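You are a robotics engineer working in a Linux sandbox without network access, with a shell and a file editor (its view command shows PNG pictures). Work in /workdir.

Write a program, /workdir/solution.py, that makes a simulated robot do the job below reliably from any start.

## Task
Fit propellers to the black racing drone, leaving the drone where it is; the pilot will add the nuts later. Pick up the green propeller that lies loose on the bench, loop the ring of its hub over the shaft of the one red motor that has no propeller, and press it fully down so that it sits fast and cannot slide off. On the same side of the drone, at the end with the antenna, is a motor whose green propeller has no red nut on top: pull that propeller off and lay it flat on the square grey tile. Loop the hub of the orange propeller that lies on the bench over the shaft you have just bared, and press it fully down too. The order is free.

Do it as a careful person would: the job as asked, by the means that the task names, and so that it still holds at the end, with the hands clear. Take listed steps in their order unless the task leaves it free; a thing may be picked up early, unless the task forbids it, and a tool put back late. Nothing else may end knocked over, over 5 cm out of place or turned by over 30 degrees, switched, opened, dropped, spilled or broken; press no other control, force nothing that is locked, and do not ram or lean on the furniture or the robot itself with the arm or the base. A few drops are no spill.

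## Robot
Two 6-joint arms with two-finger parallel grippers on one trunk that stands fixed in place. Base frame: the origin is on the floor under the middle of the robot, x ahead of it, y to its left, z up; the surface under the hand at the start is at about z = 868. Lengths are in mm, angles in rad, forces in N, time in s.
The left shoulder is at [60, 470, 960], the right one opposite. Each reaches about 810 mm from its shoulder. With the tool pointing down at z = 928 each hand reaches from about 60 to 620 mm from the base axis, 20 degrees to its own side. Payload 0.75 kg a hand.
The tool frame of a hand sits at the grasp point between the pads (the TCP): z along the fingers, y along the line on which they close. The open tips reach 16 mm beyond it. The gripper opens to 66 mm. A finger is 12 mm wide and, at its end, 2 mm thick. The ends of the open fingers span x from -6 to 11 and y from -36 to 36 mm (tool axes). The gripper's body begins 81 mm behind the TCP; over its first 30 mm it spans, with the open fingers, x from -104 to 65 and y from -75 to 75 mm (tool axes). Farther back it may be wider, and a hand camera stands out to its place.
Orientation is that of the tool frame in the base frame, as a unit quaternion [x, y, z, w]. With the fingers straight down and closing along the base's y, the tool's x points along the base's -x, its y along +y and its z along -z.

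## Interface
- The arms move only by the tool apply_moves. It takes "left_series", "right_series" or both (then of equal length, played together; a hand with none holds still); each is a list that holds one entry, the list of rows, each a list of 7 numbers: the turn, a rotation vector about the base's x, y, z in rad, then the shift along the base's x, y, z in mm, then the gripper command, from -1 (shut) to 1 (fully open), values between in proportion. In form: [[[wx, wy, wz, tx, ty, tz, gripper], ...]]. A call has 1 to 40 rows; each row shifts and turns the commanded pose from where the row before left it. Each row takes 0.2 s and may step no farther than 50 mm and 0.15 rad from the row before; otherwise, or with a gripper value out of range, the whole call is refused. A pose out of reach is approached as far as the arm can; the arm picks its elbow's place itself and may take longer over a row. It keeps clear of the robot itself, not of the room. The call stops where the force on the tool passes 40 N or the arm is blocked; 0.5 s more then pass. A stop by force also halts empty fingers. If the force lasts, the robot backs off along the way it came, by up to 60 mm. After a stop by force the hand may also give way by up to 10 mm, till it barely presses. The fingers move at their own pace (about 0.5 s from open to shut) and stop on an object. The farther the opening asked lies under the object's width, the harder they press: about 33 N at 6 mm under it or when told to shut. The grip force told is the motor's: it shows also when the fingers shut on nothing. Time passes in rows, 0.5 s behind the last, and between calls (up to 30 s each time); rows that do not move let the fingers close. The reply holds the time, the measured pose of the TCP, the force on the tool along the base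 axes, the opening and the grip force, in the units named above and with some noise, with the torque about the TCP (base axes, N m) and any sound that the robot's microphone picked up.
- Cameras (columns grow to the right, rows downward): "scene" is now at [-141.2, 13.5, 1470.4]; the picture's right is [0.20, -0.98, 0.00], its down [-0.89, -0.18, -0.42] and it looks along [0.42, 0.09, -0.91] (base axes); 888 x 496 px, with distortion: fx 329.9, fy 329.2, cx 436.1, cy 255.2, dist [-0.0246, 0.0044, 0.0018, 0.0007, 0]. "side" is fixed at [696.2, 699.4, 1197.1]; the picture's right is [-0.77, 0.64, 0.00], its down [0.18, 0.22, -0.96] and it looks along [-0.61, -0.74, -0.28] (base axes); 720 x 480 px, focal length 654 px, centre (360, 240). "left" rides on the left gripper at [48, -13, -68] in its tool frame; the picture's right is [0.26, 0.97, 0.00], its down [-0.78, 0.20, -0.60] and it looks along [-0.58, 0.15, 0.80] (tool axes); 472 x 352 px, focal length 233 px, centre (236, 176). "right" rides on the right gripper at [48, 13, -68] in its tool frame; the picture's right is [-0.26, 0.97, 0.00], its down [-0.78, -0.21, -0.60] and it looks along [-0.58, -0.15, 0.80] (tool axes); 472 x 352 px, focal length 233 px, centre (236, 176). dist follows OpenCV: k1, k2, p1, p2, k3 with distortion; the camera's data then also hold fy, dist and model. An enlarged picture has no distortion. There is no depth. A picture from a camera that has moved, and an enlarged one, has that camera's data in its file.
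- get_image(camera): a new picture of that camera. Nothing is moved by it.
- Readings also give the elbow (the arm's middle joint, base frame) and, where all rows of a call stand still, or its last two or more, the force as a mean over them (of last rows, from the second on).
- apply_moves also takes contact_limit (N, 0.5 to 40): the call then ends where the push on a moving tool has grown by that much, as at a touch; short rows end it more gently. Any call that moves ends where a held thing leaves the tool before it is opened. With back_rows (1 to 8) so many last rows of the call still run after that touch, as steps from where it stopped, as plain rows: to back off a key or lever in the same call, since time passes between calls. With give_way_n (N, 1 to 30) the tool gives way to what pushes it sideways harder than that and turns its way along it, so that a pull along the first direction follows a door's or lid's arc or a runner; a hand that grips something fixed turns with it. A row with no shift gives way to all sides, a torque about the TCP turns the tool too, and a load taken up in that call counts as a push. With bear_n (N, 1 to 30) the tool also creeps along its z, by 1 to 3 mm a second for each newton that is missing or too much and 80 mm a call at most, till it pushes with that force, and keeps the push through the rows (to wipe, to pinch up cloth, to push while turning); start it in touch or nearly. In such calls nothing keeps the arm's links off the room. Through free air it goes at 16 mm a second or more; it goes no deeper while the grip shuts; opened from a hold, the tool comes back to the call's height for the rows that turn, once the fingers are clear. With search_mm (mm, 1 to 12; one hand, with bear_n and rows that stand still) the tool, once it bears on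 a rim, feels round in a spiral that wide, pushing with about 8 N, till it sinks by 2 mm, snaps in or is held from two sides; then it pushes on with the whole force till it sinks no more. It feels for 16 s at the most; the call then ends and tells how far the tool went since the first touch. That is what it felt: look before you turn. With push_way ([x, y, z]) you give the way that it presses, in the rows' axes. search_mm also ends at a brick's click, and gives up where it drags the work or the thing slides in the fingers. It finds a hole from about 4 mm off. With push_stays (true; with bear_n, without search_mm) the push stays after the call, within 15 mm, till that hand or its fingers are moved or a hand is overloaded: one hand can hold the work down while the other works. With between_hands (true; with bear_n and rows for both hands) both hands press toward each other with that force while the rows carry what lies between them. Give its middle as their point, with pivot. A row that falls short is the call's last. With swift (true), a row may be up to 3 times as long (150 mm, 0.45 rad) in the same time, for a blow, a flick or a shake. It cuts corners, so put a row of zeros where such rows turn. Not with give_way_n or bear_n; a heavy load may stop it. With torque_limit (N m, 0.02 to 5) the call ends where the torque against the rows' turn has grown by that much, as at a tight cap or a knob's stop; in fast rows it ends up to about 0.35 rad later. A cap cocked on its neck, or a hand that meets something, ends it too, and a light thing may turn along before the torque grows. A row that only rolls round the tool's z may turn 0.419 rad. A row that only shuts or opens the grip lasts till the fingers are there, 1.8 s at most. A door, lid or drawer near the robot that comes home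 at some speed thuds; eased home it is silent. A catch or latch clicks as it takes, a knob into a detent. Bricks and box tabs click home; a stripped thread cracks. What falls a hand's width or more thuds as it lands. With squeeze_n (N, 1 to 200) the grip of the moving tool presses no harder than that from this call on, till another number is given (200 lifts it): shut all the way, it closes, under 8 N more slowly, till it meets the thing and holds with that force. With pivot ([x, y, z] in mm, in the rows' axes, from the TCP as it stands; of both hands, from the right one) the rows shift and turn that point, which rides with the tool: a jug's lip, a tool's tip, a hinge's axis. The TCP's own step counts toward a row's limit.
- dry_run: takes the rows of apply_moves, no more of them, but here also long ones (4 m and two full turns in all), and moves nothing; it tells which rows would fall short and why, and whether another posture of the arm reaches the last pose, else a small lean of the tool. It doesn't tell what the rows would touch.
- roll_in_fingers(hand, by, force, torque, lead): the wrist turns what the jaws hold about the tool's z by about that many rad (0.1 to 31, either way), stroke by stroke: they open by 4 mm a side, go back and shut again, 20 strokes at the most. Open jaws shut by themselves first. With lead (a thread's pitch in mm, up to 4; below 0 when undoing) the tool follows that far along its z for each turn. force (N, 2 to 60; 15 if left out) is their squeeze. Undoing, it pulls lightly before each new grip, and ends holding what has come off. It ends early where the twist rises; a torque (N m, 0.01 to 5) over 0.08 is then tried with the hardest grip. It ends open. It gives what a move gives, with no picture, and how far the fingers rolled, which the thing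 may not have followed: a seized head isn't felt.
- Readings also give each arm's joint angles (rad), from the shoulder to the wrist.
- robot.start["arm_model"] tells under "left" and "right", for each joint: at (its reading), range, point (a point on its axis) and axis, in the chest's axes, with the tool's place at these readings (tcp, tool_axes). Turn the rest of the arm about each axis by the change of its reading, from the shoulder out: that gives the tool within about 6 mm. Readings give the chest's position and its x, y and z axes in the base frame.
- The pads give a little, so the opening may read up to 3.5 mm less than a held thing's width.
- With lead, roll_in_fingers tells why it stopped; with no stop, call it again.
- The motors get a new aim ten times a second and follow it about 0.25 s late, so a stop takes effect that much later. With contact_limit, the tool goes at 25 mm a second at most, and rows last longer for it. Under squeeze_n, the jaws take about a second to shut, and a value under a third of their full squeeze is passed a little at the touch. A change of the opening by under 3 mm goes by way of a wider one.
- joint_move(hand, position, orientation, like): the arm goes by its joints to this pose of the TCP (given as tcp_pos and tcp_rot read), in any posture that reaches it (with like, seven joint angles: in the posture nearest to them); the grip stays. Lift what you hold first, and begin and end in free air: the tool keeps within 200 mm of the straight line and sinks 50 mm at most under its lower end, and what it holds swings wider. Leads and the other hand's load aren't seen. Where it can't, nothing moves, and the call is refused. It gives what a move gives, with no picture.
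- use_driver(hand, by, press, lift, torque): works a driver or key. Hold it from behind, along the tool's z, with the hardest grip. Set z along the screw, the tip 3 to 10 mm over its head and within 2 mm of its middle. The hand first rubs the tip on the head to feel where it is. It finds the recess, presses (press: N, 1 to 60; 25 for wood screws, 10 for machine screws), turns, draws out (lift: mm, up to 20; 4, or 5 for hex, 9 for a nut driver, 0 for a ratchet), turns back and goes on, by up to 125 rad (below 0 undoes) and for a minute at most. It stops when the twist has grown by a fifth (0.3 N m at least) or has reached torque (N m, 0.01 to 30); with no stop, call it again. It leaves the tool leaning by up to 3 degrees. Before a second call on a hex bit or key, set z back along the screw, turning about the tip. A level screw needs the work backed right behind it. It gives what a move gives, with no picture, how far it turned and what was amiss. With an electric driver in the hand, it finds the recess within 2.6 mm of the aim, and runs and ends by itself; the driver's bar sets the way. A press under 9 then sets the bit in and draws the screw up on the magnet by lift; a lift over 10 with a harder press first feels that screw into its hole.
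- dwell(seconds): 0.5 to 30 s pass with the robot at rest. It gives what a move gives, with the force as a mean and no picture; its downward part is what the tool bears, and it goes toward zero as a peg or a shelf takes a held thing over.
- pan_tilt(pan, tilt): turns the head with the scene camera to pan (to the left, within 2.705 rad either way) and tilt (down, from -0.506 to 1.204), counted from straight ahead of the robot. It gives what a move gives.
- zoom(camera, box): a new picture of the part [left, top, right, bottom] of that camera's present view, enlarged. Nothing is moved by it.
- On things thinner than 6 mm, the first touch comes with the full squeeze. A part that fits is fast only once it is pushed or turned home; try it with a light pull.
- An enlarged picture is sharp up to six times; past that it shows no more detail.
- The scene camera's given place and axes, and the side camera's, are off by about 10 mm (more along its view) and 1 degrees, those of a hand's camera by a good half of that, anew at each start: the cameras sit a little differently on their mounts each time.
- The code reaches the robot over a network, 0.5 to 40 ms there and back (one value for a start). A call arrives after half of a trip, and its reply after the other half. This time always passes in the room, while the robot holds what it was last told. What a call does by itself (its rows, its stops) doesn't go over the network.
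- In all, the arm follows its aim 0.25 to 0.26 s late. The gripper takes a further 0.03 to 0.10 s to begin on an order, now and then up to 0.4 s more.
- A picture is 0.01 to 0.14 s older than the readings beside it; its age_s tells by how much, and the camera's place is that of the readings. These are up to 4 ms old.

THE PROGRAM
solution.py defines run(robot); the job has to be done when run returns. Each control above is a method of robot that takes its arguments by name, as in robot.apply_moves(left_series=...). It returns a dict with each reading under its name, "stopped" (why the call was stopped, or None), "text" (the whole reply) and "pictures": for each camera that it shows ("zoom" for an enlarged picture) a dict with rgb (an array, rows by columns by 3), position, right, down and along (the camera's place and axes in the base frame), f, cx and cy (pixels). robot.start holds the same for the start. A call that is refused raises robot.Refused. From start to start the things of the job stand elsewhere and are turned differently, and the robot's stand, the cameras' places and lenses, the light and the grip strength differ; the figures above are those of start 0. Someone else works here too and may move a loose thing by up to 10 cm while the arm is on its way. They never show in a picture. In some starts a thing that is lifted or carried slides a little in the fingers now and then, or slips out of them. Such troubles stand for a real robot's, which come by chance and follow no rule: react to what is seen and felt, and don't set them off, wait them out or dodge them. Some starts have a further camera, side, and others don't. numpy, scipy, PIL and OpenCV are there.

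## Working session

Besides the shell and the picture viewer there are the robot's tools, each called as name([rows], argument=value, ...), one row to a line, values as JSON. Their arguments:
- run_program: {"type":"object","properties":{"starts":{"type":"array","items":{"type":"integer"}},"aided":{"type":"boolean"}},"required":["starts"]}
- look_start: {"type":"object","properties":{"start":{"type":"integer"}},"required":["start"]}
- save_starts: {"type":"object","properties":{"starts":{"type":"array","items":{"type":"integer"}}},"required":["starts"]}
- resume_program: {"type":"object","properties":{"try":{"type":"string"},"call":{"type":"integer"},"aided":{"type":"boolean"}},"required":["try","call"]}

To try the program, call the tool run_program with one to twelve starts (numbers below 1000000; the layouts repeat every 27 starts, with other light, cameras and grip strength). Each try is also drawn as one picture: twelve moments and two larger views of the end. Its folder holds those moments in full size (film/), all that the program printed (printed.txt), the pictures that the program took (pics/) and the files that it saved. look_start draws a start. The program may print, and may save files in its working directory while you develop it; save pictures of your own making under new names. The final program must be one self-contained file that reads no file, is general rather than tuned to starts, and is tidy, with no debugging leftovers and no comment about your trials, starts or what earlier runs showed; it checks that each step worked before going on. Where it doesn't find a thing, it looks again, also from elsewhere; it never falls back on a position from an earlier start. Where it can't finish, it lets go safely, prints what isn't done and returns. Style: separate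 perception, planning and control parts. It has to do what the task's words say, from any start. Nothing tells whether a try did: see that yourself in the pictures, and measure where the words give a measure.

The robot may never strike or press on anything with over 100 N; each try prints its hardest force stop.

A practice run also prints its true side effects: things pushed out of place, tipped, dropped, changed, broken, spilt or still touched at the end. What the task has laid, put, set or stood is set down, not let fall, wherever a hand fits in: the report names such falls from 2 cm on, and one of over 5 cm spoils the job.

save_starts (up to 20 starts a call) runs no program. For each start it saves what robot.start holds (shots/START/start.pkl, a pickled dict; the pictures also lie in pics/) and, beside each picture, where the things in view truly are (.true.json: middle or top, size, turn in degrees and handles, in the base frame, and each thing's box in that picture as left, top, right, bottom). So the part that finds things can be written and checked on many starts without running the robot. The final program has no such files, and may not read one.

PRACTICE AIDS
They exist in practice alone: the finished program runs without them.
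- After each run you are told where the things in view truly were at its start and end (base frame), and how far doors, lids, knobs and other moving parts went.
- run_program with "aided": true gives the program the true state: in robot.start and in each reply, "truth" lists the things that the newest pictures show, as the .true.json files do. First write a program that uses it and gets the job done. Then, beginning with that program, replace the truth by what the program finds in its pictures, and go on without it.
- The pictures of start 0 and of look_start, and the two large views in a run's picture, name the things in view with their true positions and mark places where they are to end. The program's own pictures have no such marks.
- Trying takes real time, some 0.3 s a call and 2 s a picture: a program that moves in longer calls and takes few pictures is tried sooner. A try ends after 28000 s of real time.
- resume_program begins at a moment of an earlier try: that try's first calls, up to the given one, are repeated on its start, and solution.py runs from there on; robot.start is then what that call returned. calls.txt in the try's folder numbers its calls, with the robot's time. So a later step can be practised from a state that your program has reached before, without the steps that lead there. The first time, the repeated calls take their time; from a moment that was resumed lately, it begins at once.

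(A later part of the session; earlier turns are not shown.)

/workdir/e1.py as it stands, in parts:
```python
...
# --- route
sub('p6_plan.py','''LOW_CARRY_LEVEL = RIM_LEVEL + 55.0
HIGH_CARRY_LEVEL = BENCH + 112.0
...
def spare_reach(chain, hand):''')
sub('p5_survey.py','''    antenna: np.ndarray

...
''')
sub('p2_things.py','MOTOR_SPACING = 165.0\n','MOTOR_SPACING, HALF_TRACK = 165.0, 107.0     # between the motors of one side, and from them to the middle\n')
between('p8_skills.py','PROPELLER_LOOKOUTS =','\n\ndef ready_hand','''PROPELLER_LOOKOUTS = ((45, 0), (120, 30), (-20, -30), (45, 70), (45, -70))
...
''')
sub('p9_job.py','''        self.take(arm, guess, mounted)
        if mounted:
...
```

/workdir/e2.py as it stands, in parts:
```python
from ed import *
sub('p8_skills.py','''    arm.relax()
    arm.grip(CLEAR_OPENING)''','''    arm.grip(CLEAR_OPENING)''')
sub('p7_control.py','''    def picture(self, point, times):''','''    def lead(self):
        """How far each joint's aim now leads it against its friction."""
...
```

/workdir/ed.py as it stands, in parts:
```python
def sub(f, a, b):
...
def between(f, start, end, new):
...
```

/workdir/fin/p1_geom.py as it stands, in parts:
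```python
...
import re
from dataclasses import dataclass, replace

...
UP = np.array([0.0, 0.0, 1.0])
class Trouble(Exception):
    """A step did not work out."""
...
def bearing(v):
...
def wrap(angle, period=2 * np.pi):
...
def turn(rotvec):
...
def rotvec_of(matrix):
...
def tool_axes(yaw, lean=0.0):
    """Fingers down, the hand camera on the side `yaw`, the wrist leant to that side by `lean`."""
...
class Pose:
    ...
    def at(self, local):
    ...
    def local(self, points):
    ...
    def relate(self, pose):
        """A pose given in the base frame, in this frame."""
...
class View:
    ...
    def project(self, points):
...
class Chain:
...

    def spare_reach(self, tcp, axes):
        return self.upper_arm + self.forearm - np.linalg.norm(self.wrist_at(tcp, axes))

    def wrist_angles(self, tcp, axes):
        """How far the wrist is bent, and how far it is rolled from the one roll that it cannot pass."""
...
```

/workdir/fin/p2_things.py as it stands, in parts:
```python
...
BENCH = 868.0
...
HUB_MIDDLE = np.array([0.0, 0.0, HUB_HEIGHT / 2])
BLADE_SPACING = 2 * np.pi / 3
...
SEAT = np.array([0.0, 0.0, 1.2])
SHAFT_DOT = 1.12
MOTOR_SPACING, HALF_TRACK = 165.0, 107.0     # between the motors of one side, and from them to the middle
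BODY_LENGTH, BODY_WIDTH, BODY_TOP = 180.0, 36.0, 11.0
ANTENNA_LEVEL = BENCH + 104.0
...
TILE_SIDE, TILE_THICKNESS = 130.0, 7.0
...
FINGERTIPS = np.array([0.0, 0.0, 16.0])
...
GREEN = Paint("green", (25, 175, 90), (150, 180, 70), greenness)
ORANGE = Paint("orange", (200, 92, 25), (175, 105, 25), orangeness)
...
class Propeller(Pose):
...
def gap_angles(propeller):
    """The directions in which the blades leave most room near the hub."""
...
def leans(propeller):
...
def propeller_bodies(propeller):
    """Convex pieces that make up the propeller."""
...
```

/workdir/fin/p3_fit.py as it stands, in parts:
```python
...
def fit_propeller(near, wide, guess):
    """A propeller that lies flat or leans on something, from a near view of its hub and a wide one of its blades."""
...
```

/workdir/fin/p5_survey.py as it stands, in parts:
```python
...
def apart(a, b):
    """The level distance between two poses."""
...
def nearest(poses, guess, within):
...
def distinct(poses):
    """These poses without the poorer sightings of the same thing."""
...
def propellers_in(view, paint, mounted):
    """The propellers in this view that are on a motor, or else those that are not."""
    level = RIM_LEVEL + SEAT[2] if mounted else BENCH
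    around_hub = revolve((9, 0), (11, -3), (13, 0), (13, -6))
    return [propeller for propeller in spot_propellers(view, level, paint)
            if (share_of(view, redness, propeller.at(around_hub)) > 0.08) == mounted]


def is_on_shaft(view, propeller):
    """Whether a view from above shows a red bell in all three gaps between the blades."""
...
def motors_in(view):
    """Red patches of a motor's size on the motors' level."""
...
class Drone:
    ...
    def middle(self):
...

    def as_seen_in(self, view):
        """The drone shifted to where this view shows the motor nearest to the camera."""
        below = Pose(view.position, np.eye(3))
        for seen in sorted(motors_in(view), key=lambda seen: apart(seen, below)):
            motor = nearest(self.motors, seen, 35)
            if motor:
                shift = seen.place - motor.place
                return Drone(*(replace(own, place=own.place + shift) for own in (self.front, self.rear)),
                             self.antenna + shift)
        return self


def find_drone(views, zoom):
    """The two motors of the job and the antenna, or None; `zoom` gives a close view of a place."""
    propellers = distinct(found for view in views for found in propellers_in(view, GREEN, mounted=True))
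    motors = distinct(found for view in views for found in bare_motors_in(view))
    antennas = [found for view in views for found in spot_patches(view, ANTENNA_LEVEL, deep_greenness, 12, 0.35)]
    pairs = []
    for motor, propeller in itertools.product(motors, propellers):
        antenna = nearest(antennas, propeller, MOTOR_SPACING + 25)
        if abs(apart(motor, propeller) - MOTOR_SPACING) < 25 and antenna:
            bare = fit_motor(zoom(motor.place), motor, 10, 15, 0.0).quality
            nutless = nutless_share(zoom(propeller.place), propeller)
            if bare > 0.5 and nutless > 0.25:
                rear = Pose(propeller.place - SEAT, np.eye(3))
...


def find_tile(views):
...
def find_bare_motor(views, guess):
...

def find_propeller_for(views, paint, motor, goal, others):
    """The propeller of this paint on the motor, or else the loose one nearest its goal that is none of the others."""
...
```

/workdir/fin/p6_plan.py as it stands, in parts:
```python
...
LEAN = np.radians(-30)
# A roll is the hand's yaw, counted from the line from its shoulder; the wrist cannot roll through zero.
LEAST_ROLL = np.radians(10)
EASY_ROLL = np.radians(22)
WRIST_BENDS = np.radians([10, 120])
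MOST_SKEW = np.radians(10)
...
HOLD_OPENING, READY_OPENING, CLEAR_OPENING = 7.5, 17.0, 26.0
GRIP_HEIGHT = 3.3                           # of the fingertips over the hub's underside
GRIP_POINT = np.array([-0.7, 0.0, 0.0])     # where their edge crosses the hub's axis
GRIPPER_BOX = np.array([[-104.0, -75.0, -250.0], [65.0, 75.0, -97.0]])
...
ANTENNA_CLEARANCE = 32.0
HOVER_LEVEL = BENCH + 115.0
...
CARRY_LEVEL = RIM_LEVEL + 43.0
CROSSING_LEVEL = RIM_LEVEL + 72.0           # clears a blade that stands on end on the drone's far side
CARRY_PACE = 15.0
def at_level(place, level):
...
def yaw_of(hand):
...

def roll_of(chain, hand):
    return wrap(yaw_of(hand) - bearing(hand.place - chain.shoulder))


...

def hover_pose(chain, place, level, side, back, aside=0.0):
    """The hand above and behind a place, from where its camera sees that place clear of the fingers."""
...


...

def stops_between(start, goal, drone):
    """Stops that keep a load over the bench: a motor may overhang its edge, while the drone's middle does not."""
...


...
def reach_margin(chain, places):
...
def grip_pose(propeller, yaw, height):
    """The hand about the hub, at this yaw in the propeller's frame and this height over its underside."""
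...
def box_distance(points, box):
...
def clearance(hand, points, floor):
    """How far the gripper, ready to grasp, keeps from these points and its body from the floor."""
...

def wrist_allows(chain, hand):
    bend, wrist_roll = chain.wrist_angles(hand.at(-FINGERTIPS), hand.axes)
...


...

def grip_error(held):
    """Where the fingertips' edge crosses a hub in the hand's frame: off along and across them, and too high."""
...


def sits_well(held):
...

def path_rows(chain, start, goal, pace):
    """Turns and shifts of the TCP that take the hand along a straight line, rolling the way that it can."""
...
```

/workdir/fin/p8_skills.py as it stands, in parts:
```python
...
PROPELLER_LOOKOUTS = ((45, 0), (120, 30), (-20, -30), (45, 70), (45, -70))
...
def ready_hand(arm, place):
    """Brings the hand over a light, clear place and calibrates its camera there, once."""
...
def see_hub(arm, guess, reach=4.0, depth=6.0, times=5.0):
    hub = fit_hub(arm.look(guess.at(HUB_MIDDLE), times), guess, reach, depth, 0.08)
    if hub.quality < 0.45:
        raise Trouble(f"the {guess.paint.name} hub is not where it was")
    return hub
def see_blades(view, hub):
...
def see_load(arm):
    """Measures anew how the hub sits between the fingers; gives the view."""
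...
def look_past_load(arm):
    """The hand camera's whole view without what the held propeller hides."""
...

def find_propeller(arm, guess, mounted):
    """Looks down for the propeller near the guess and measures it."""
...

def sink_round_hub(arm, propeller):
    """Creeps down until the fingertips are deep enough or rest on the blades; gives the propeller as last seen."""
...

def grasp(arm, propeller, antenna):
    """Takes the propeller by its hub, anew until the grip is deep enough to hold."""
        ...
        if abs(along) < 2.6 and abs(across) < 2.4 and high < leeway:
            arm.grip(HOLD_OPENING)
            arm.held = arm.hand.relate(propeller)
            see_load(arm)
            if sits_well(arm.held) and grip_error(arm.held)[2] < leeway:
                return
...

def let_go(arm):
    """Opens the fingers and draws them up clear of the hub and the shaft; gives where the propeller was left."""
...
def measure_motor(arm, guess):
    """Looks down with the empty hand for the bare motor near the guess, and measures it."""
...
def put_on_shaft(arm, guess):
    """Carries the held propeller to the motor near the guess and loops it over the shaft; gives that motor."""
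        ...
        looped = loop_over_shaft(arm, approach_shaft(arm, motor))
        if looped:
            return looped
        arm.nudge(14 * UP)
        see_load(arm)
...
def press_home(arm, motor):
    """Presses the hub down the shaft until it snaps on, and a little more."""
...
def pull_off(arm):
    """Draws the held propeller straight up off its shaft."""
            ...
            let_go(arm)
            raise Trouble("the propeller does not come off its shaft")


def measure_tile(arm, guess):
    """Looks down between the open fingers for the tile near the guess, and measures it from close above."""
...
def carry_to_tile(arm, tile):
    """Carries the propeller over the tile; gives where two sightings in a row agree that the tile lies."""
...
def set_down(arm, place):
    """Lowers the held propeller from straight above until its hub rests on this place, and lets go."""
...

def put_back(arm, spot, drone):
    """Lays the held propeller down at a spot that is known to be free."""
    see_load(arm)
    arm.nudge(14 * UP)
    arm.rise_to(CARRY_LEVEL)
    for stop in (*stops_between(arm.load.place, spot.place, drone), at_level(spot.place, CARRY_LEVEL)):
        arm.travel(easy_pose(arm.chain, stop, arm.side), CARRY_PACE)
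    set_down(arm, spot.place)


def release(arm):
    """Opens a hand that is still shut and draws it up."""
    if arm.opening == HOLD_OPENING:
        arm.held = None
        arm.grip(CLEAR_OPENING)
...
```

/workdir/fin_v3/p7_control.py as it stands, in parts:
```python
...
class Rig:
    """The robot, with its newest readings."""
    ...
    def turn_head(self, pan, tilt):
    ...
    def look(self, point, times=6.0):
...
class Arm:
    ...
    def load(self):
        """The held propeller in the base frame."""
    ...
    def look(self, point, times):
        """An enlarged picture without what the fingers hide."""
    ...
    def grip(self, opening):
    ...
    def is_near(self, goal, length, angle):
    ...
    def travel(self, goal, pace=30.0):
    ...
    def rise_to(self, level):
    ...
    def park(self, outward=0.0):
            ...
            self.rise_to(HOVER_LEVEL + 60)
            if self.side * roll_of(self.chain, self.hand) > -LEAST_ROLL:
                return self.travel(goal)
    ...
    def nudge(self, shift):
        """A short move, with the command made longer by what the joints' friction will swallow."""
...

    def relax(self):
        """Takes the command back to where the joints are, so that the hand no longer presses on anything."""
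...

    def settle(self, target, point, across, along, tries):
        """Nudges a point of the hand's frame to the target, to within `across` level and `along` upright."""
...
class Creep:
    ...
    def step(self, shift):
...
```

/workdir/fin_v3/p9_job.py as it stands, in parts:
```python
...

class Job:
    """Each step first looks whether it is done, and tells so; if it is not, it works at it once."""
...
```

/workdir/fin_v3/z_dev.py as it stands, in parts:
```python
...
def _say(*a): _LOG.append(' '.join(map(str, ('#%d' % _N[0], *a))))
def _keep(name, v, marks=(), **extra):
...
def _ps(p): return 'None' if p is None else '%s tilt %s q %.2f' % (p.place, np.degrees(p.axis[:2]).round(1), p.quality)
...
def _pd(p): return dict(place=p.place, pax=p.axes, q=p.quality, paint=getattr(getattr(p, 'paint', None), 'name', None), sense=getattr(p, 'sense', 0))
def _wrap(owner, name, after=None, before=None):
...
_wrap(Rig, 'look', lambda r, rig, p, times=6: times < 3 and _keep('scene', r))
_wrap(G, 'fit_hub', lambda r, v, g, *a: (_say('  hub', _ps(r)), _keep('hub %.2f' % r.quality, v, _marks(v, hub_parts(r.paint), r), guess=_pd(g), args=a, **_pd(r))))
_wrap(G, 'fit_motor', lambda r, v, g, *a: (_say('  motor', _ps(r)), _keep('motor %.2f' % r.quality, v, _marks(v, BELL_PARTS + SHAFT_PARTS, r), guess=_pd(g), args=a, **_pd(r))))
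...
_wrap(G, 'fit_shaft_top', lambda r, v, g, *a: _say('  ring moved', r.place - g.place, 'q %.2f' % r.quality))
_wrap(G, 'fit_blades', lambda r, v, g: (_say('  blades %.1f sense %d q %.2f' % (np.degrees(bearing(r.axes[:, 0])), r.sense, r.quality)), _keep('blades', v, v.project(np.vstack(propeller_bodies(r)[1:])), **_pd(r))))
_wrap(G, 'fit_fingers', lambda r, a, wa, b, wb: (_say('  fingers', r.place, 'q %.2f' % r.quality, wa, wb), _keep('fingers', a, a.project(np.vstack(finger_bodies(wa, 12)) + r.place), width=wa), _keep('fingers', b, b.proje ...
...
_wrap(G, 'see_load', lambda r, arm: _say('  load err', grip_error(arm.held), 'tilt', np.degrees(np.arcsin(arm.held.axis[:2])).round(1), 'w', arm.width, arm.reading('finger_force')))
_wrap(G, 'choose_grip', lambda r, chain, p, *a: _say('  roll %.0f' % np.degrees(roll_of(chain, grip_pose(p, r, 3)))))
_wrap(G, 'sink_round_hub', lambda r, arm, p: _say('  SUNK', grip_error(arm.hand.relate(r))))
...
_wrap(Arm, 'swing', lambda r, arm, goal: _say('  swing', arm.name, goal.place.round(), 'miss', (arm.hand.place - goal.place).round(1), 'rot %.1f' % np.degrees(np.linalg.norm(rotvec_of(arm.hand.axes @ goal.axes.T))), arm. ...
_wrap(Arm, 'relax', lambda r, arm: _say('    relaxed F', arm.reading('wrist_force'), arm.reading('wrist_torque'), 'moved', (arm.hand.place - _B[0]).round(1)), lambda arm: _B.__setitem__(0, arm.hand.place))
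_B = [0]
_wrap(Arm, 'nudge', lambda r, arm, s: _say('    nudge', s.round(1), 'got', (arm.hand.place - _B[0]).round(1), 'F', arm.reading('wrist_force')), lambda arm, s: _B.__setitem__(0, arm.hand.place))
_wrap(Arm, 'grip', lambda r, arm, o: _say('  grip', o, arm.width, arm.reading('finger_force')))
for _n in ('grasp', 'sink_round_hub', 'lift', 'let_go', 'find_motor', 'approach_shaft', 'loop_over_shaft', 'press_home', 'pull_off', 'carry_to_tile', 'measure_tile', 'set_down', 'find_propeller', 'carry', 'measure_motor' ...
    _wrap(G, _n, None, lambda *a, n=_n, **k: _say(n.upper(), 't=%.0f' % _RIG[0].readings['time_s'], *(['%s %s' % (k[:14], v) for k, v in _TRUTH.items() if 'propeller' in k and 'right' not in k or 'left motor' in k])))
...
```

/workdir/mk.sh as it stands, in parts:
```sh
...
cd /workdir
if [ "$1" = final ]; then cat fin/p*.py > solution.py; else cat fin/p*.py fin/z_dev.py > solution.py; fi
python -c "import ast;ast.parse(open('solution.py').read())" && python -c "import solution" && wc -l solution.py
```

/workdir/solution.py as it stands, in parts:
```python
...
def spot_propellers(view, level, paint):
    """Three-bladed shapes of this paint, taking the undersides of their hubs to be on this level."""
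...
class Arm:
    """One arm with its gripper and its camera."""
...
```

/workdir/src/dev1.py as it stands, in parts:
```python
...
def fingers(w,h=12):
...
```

View /workdir/v/a.jpg

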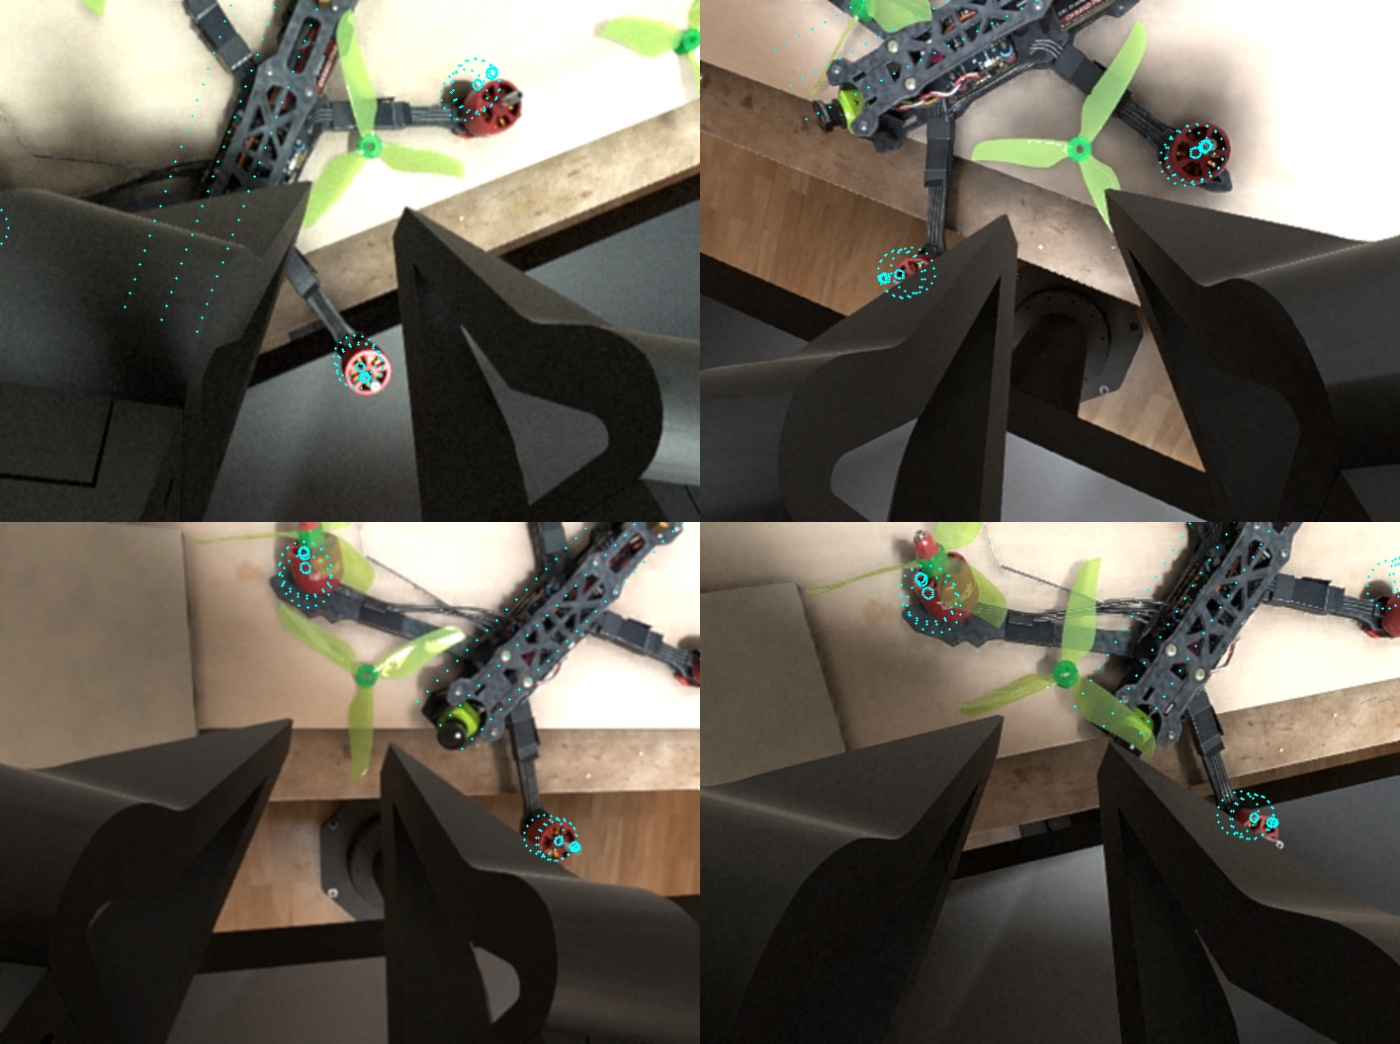

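```bash
cd /workdir; python - <<'E'
from ed import *
sub('p2_things.py','180.0, 36.0, 11.0','160.0, 32.0, 8.0')
sub('p2_things.py','165.0, 107.0 ','165.0, 104.0 ')
between('p5_survey.py','    def as_seen_in(self, view):','def find_drone','''    def moved_to(self, sightings, place):
        """The drone shifted so that a motor stands where the sighting nearest to this place has it."""
        for seen in sorted(sightings, key=lambda seen: apart(seen, place)):
            motor = nearest(self.motors, seen, 35)
            if motor:
                shift = seen.place - motor.place
                return Drone(*(replace(own, place=own.place + shift) for own in (self.front, self.rear)),
                             self.antenna + shift)
        return self


''')
sub('p5_survey.py','''    return [propeller for propeller in spot_propellers(view, level, paint)
''','''    return [replace(propeller, mounted=mounted) for propeller in spot_propellers(view, level, paint)
''')
between('p5_survey.py','def find_propeller_for',None,'''def find_propeller_for(views, paint, motor, expected, others):
    """The propeller of this paint, loose or on the motor, that is nearest to where it is expected, or else to the motor."""
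    mounted, loose = (distinct(found for view in views for found in propellers_in(view, paint, on_motor))
                      for on_motor in (True, False))
    candidates = [found for found in mounted if apart(found, motor) < 40]
    candidates += [found for found in loose if not nearest(candidates + others, found, 35)]
    return nearest(candidates, expected, 160) if expected else nearest(candidates, motor, np.inf)
''')
sub('p6_plan.py','''# A roll is the hand's yaw, counted from the line from its shoulder; the wrist cannot roll through zero.
LEAST_ROLL = np.radians(10)
EASY_ROLL = np.radians(22)
''','''# The wrist cannot roll through zero, so the hand is swivelled to one side of the line from its shoulder.
LEAST_ROLL = np.radians(18)
EASY_SWIVEL = np.radians(22)
''')
between('p6_plan.py','def roll_of(chain, hand):','def hover_pose','''def swivel_of(chain, hand):
    return wrap(yaw_of(hand) - bearing(hand.place - chain.shoulder))


def roll_of(chain, hand):
    return chain.wrist_angles(hand.at(-FINGERTIPS), hand.axes)[1]


def easy_pose(chain, place, side):
    """The hand at this place, swivelled a little to the side +1 or -1."""
    return Pose(place, tool_axes(bearing(place - chain.shoulder) + side * EASY_SWIVEL, LEAN))


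''')
between('p6_plan.py','def stops_between','def spare_reach','''def carry_level(start, goal, drone):
    crosses = max((place - drone.middle) @ drone.across for place in (start, goal)) > -BODY_WIDTH
    return CROSSING_LEVEL if crosses else CARRY_LEVEL


def stops_between(start, goal, drone):
    """Stops that keep a load over the bench: a motor may overhang its edge, while the drone's middle does not."""
    outer, inner = sorted((start, goal), key=lambda place: place[0])
    if abs(inner[1] - outer[1]) < 125:
        return []
    beside = outer[1] + np.clip(inner[1] - outer[1], -70, 70)
    return [np.array([max(outer[0], drone.middle[0] - 10), beside, carry_level(start, goal, drone)])]


''')
between('p6_plan.py','def wrist_allows','def grip_error','''def can_take(chain, hand, antenna):
    bend, roll = chain.wrist_angles(hand.at(-FINGERTIPS), hand.axes)
    return (WRIST_BENDS[0] < bend < WRIST_BENDS[1] and abs(roll) > LEAST_ROLL and spare_reach(chain, hand) > 10
            and box_distance(hand.local(antenna), GRIPPER_BOX) > ANTENNA_CLEARANCE)


def choose_grip(chain, propeller, drone, dislike):
    """The yaw, in the propeller's frame, that puts the fingers between the blades, clear of the drone and at ease.

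    `dislike` tells for a pose of the hand how much more than its swivel counts against it.
    """
    options, points = [], drone.high_points
    for gap, skew in itertools.product(gap_angles(propeller), np.linspace(-MOST_SKEW, MOST_SKEW, 21)):
        hand = grip_pose(propeller, gap + skew, GRIP_HEIGHT)
        room = np.inf if propeller.mounted else clearance(hand, points, min(BENCH, propeller.place[2]))
        if room > -15 and can_take(chain, hand, drone.antenna):
            effort = abs(swivel_of(chain, hand)) + 8 * abs(skew) + 0.25 * max(0.0, 3 - room) + dislike(hand)
            options.append((effort, gap + skew))
    effort, yaw = min(options, default=(np.inf, None))
    if effort == np.inf:
        raise Trouble(f"no grip on the {propeller.paint.name} propeller can be reached")
    return yaw


def is_like(hand, other):
    return abs(wrap(yaw_of(hand) - yaw_of(other))) < BLADE_SPACING / 2


''')
between('p6_plan.py','def path_rows',None,'''def sweep(start, goal, yaw, pace):
    """Poses of the hand along a straight line, on which it turns by `yaw` about the vertical."""
    rest = rotvec_of(start.axes.T @ turn(-yaw * UP) @ goal.axes)
    length = np.linalg.norm(goal.place - start.place)
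    count = int(max(length / pace, (abs(yaw) + np.linalg.norm(rest)) / 0.13)) + 1
    return [Pose(start.place + share * (goal.place - start.place),
                 turn(share * yaw * UP) @ start.axes @ turn(share * rest))
            for share in np.r_[np.arange(count), count - 0.3, count] / count]


def path_rows(chain, start, goal, pace):
    """Turns and shifts of the TCP that take the hand along a straight line, rolling the way that it can."""
    yaw = wrap(yaw_of(goal) - yaw_of(start))
    poses = sweep(start, goal, yaw, pace)
    rolls = np.array([roll_of(chain, pose) for pose in poses]) % (2 * np.pi)
    if abs(yaw) > 1.5 and abs(np.diff(rolls)).max() > np.pi:
        poses = sweep(start, goal, yaw - 2 * np.pi * np.sign(yaw), pace)
    return [np.r_[rotvec_of(b.axes @ a.axes.T), b.at(-FINGERTIPS) - a.at(-FINGERTIPS)]
            for a, b in zip(poses, poses[1:])]
''')
sub('p7_control.py','if self.side * roll_of(self.chain, self.hand) > -LEAST_ROLL:','if self.side * roll_of(self.chain, self.hand) > 0:')
between('p7_control.py','    def relax(self):','    def settle(','')
between('p8_skills.py','def find_propeller(arm','def sink_round_hub','''def find_propeller(arm, guess, motor):
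    """Looks down for the propeller near the guess, loose or on this motor, and measures it."""
    for back, aside in PROPELLER_LOOKOUTS:
        arm.travel(hover_pose(arm.chain, guess.place, HOVER_LEVEL, arm.side, back, aside))
        sightings = spot_propellers(arm.look(guess.place, 1.05), guess.place[2], guess.paint)
        for spotted in sorted(sightings, key=lambda spotted: apart(spotted, guess)):
            if apart(spotted, guess) > (60 if guess.mounted else 130):
                break
            near, wide = (arm.look(spotted.at(HUB_MIDDLE), times) for times in (5.0, 1.9))
            propeller = fit_propeller(near, wide, spotted)
            propeller.mounted = is_on_shaft(wide, propeller)
            if propeller.quality > 0.42 and (not propeller.mounted or apart(propeller, motor) < 45):
                return propeller
    raise Trouble(f"the {arm.name} camera does not find the {guess.paint.name} propeller")


def come_over(arm, propeller, drone, shunned):
    """Brings the open fingers just above the hub, turned to fit between the blades; gives it as last seen."""
    def other_side(hand):
        return roll_of(arm.chain, hand) * arm.side < 0

    yaw = choose_grip(arm.chain, propeller, drone,
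                      lambda hand: 0.7 * other_side(hand) + sum(is_like(hand, failed) for failed in shunned))
    if other_side(grip_pose(propeller, yaw, GRIP_HEIGHT)):
        arm.park()
        arm.side = -arm.side
        arm.park()
    arm.opening = READY_OPENING
    above = grip_pose(propeller, yaw, 45)
    if not arm.is_near(above, 150.0, 1.0):
        arm.travel(replace(above, place=at_level(above.place, HOVER_LEVEL)))
    arm.travel(above, 15.0)
    propeller = see_hub(arm, propeller, 14, 12, 3.5)
    propeller = see_blades(arm.look(propeller.place, 1.5), propeller)
    yaw = choose_grip(arm.chain, propeller, drone,
                      lambda hand: 0.0 if is_like(hand, above) and not other_side(hand) else np.inf)
    arm.travel(grip_pose(propeller, yaw, 26), 8.0)
    for height, across, along in ((18, 1.5, 2.5), (9.5, 1.5, 1.2)):
        propeller = see_hub(arm, propeller, 6)
        arm.settle(propeller.at(height * UP), GRIP_POINT, across, along, 2)
    return propeller


''')
sub('p8_skills.py','if hub.quality < 0.45:\n        raise Trouble(f"the {guess','if hub.quality < 0.42:\n        raise Trouble(f"the {guess')
between('p8_skills.py','def grasp(arm','def let_go','''def grasp(arm, propeller, drone, shunned):
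    """Takes the propeller by its hub, anew until the grip is deep enough to hold.

    A propeller that leans on something shifts when touched, so it gets one try; that grip is shunned from then on.
    """
    for leeway in (1.7,) if leans(propeller) else (1.35, 1.35, 1.5, 1.5, 1.7):
        propeller = sink_round_hub(arm, come_over(arm, propeller, drone, shunned))
        along, across, high = grip_error(arm.hand.relate(propeller))
        if abs(along) < 2.6 and abs(across) < 2.4 and high < leeway:
            arm.grip(HOLD_OPENING)
            arm.held = arm.hand.relate(propeller)
            see_load(arm)
            if sits_well(arm.held) and grip_error(arm.held)[2] < leeway:
                return
            propeller = let_go(arm)
        else:
            arm.nudge(20 * propeller.axis)
    shunned.append(arm.hand)
    raise Trouble(f"the fingers do not get down round the {propeller.paint.name} hub")


def lift(arm):
    """Lifts the held propeller off what it lies on, and brings it level."""
    arm.nudge(10 * UP)
    see_load(arm)
    arm.rise_to(CARRY_LEVEL)
    if leans(arm.load):
        arm.rise_to(CROSSING_LEVEL)
        arm.travel(easy_pose(arm.chain, arm.hand.place, arm.side), CARRY_PACE)


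def carry_toward(arm, goal, drone):
    """Takes the held propeller from stop to stop; at each it must still sit deep in the fingers."""
    arm.rise_to(carry_level(arm.load.place, goal, drone))
    for stop in stops_between(arm.load.place, goal, drone):
        arm.travel(easy_pose(arm.chain, stop, arm.side), CARRY_PACE)
        look_past_load(arm)
        if grip_error(arm.held)[2] > 2.2:
            raise Trouble(f"the {arm.held.paint.name} hub has slid in the fingers")


''')
sub('p8_skills.py','''        if looped:
            return looped''','''        if looped:
            arm.held.mounted = True
            return looped''')
sub('p8_skills.py','''            raise Trouble("the propeller does not come off its shaft")
''','''            raise Trouble("the propeller does not come off its shaft")
    arm.held.mounted = False
''')
between('p8_skills.py','def put_back','def release','''def put_back(arm, spot, drone):
    """Lays the held propeller down at a spot that is known to be free."""
    see_load(arm)
    lift(arm)
    level = carry_level(arm.load.place, spot.place, drone)
    arm.rise_to(level)
    for stop in (*stops_between(arm.load.place, spot.place, drone), at_level(spot.place, level)):
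        arm.travel(easy_pose(arm.chain, stop, arm.side), CARRY_PACE)
    set_down(arm, spot.place)


''')
between('p9_job.py','class Job:',None,'''@dataclass(eq=False)
class Errand:
    """What is known of one propeller on its way."""
    name: str
    paint: Paint
    motor: Pose                 # that it comes from or goes to
    expected: Pose = None       # where it was last seen or left
    shaft: Pose = None          # the motor as a hand has measured it
    rest: Pose = None           # a free, flat spot to lay it on
    dropped: bool = False
    fast: bool = False
    shunned: list = field(default_factory=list)     # grips that did not get hold of it


class Job:
    """Each step first looks whether it is done, and tells so; if it is not, it works at it once."""
    TRIES = 7
    # Pan and tilt of the head, and how far the parked hands make way.
    OUTLOOKS = ((0.0, 0.9, 0.0), (0.25, 1.0, 120.0), (-0.25, 0.8, -60.0))
    SURVEYED = np.array([[370.0, 250.0, BENCH], [370.0, -250.0, BENCH]])

    def __init__(self, robot):
        self.rig = Rig(robot)
        self.drone = self.tile = None
        self.errands = []

    def survey(self, what, find):
        """What `find` makes of the head camera's views, from one outlook after another."""
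        for pan, tilt, outward in self.OUTLOOKS:
            for arm in self.rig.arms:
                arm.park(outward)
            self.rig.turn_head(pan, tilt)
            found = find([self.rig.look(point, 2.4) for point in self.SURVEYED])
            if found:
                return found
        raise Trouble(f"{what} is not to be seen")

    def locate(self, errand):
        """Where the head camera sees the errand's propeller; failing that, where it has fallen."""
        others = [other.expected for other in self.errands if other is not errand and other.expected]
        expected, errand.expected = errand.expected, None
        try:
            errand.expected = self.survey(f"the {errand.name}", lambda views: find_propeller_for(
                views, errand.paint, errand.motor, expected, others))
        except Trouble:
            if not (errand.dropped and expected):
                raise
            return Propeller(at_level(expected.place, BENCH), np.eye(3), paint=errand.paint)
        return errand.expected

    def arm_for(self, *things):
        places = [thing.place for thing in things]
        arm = max(self.rig.arms, key=lambda arm: reach_margin(arm.chain, places))
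        if reach_margin(arm.chain, places) < -30:
            raise Trouble("neither hand reaches both the propeller and its place")
        return arm

    def take(self, arm, errand, guess):
        propeller = errand.expected = find_propeller(arm, guess, errand.motor)
        if propeller.mounted:
            motors = [Pose(propeller.at(-SEAT), np.eye(3))]
        else:
            motors = motors_in(arm.look(propeller.place, 1.05))
            errand.rest = errand.rest or propeller
        grasp(arm, propeller, self.drone.moved_to(motors, propeller), errand.shunned)
        errand.dropped = False
        errand.shunned.clear()

    def fit(self, errand):
        """The propeller is to sit fast on its motor."""
        guess = self.locate(errand)
        if guess.mounted and errand.fast:
            return True
        errand.fast = self.rig.snapped = False
        arm = self.arm_for(guess, errand.motor)
        if not (errand.shaft or guess.mounted):
            self.survey("a bare motor for it", lambda views: find_bare_motor(views, errand.motor))
            ready_hand(arm, guess.place)
            errand.shaft = measure_motor(arm, errand.motor)
        ready_hand(arm, (errand.rest or guess).place)
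        self.take(arm, errand, guess)
        if arm.held.mounted:
            shaft = Pose(arm.load.at(-SEAT), arm.load.axes)
        else:
            shaft = errand.shaft or errand.motor
            lift(arm)
            carry_toward(arm, shaft.place, self.drone)
            shaft = put_on_shaft(arm, shaft)
        errand.expected = errand.motor
        try:
            press_home(arm, shaft)
            let_go(arm)
        finally:
            errand.fast = self.rig.snapped
        return False

    def strip(self, errand):
        """The propeller is to be laid on the tile."""
        self.tile = self.survey("the tile", lambda views: find_tile(views) or self.tile)
        guess = self.locate(errand)
        if not (guess.mounted or errand.dropped) and apart(guess, self.tile) < TILE_SIDE / 4:
            return True
        arm = self.arm_for(guess, self.tile)
        ready_hand(arm, self.tile.place)
        errand.rest = measure_tile(arm, self.tile)
        self.take(arm, errand, guess)
        if arm.held.mounted:
            pull_off(arm)
        lift(arm)
        errand.rest = errand.expected = carry_to_tile(arm, errand.rest)
        set_down(arm, errand.rest.place)
        return False

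    def recover(self, errand):
        """Leaves what a hand still holds in a safe place, notes where that is, and opens the hand."""
        for arm in self.rig.arms:
            if arm.held:
                with contextlib.suppress(Trouble):
                    if errand.rest and not arm.held.mounted:
                        put_back(arm, errand.rest, self.drone)
                errand.expected, errand.dropped = arm.hand, arm.held is not None
                with contextlib.suppress(Trouble):
                    release(arm)

    def attempt(self, step, errand=None):
        """Works at the step until it is seen to be done; gives what stood in the way, or None."""
        reason = "it does not stay as it was left"
        for _ in range(self.TRIES):
            try:
                if step(errand):
                    return None
            except Trouble as trouble:
                reason = str(trouble)
                self.recover(errand)
        return reason

    def take_stock(self, _):
        """Finds the drone, and the loose green propeller before there is a second one to mistake for it."""
        self.drone = self.survey("the drone", lambda views: find_drone(views, self.rig.look))
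        self.errands = [Errand("propeller of the rear motor", GREEN, self.drone.rear, self.drone.rear),
                        Errand("green propeller", GREEN, self.drone.front),
                        Errand("orange propeller", ORANGE, self.drone.rear)]
        with contextlib.suppress(Trouble):
            self.locate(self.errands[1])
        return True

    def run(self):
        reason = self.attempt(self.take_stock)
        if reason:
            print(f"Nothing is done: {reason}.")
            return
        steps = [(self.strip, "laid on the tile"), (self.fit, "fitted"), (self.fit, "fitted")]
        for _ in range(2):
            reasons = [self.attempt(step, errand) for (step, _), errand in zip(steps, self.errands)]
        with contextlib.suppress(Trouble):
            for arm in self.rig.arms:
                arm.park()
        for (_, aim), errand, reason in zip(steps, self.errands, reasons):
            print(f"The {errand.name} is not {aim}: {reason}." if reason else f"The {errand.name} is {aim}.")


def run(robot):
    Job(robot).run()
''')
sub('p1_geom.py','import dataclass, replace','import dataclass, field, replace')
sub('p8_skills.py','''    """Opens a hand that is still shut and draws it up."""
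    if arm.opening == HOLD_OPENING:
        arm.held = None''','''    """Opens a hand that is still shut and draws it up."""
    if arm.held:
        arm.held = None''')
sub('p8_skills.py','''            arm.grip(HOLD_OPENING)
            arm.held = arm.hand.relate(propeller)
''','''            arm.held = arm.hand.relate(propeller)
            arm.grip(HOLD_OPENING)
''')
between('z_dev.py',"_wrap(Arm, 'relax'","_B = [0]","")
sub('z_dev.py',"'carry', ","'carry_toward', ")
sub('z_dev.py',"_say('  roll %.0f' % np.degrees(roll_of(chain, grip_pose(p, r, 3)))))","_say('  swivel %.0f' % np.degrees(swivel_of(chain, grip_pose(p, r, 3))), np.degrees(chain.wrist_angles(grip_pose(p, r, 3).at(-FINGERTIPS), grip_pose(p, r, 3).axes)).round(), 'room %.0f' % clearance(grip_pose(p, r, 3), a[0].high_points, min(BENCH, p.place[2]))))\n_wrap(G, 'is_on_shaft', lambda r, v, p: (_say('  FOUND', _ps(p), 'sense', p.sense, 'mounted', r), _keep('blades', v, v.project(np.vstack(propeller_bodies(p)[1:])), **_pd(p))))")
sub('z_dev.py',"_wrap(G, 'fit_hub', lambda r, v, g, *a: (_say","_wrap(G, 'fit_hub', lambda r, v, g, *a: a[:2] != (4, 12) and (_say")
sub('z_dev.py',"_wrap(G, 'fit_blades', lambda r, v, g: (_say","_wrap(G, 'fit_blades', lambda r, v, g: traceback.extract_stack()[-3].name != 'fit_propeller' and (_say")
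E
./mk.sh; python -m pyflakes solution.py 2>/dev/null | head
```

```text
1877 solution.py
```

```bash
cd /workdir; python - <<'E'
from ed import *
sub('p6_plan.py','def hover_pose','''def upright_pose(chain, hand, side):
    """The hand as it holds a propeller level; a wide swivel is kept."""
    if abs(swivel_of(chain, hand)) < 1.0:
        return easy_pose(chain, hand.place, side)
    return Pose(hand.place, tool_axes(yaw_of(hand), LEAN))


def hover_pose''')
sub('p8_skills.py','arm.travel(replace(above, place=at_level(above.place, HOVER_LEVEL)))','arm.travel(replace(upright_pose(arm.chain, above, arm.side), place=at_level(above.place, HOVER_LEVEL)))')
sub('p8_skills.py','''        arm.travel(easy_pose(arm.chain, arm.hand.place, arm.side), CARRY_PACE)
''','''        arm.travel(upright_pose(arm.chain, arm.hand, arm.side), CARRY_PACE)
''')
sub('p8_skills.py','(60 if guess.mounted else 130)','(60 if guess.mounted else 140)')
sub('p9_job.py','''        others = [other.expected for other in self.errands if other is not errand and other.expected]
''','''        others = [other.expected for other in self.errands
                  if other is not errand and other.paint is errand.paint and other.expected]
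''')
E
cat > expC.py <<'E'

_DONE = set(); _RNG = []
_travel = Arm.travel
def _dropping(arm, goal, *a):
    if not _RNG: _RNG.append(np.random.default_rng(int(arm.rig.robot.start['pictures']['scene']['rgb'].sum())))
    rng = _RNG[0]; by = traceback.extract_stack()[-2].name
    if arm.held:
        key = (arm.held.paint.name, arm.held.sense); start = arm.hand.place; way = goal.place - start; length = np.linalg.norm(way[:2]); share = None
        if key not in _DONE and length > 40:
            if by == 'carry_to_tile': share = rng.uniform(0.03, 0.8)
            elif by == 'carry_toward' and key[0] == 'green' and rng.random() < .6: share = 1 - rng.uniform(0, 100) / length
            elif by == 'see_motor_from': share = rng.uniform(0, 0.45) if key[0] == 'green' else rng.uniform(0.2, 1)
        if share is not None:
            _DONE.add(key); _travel(arm, easy_pose(arm.chain, start + share * way, arm.side), *a)
            arm.grip(26); arm.grip(HOLD_OPENING)
            raise Trouble('TEST RELEASE %s at %s' % (key, arm.hand.place.round()))
    _travel(arm, goal, *a)
Arm.travel = _dropping
E
./mk.sh; cat expC.py >> solution.py
```

```text
1885 solution.py
```

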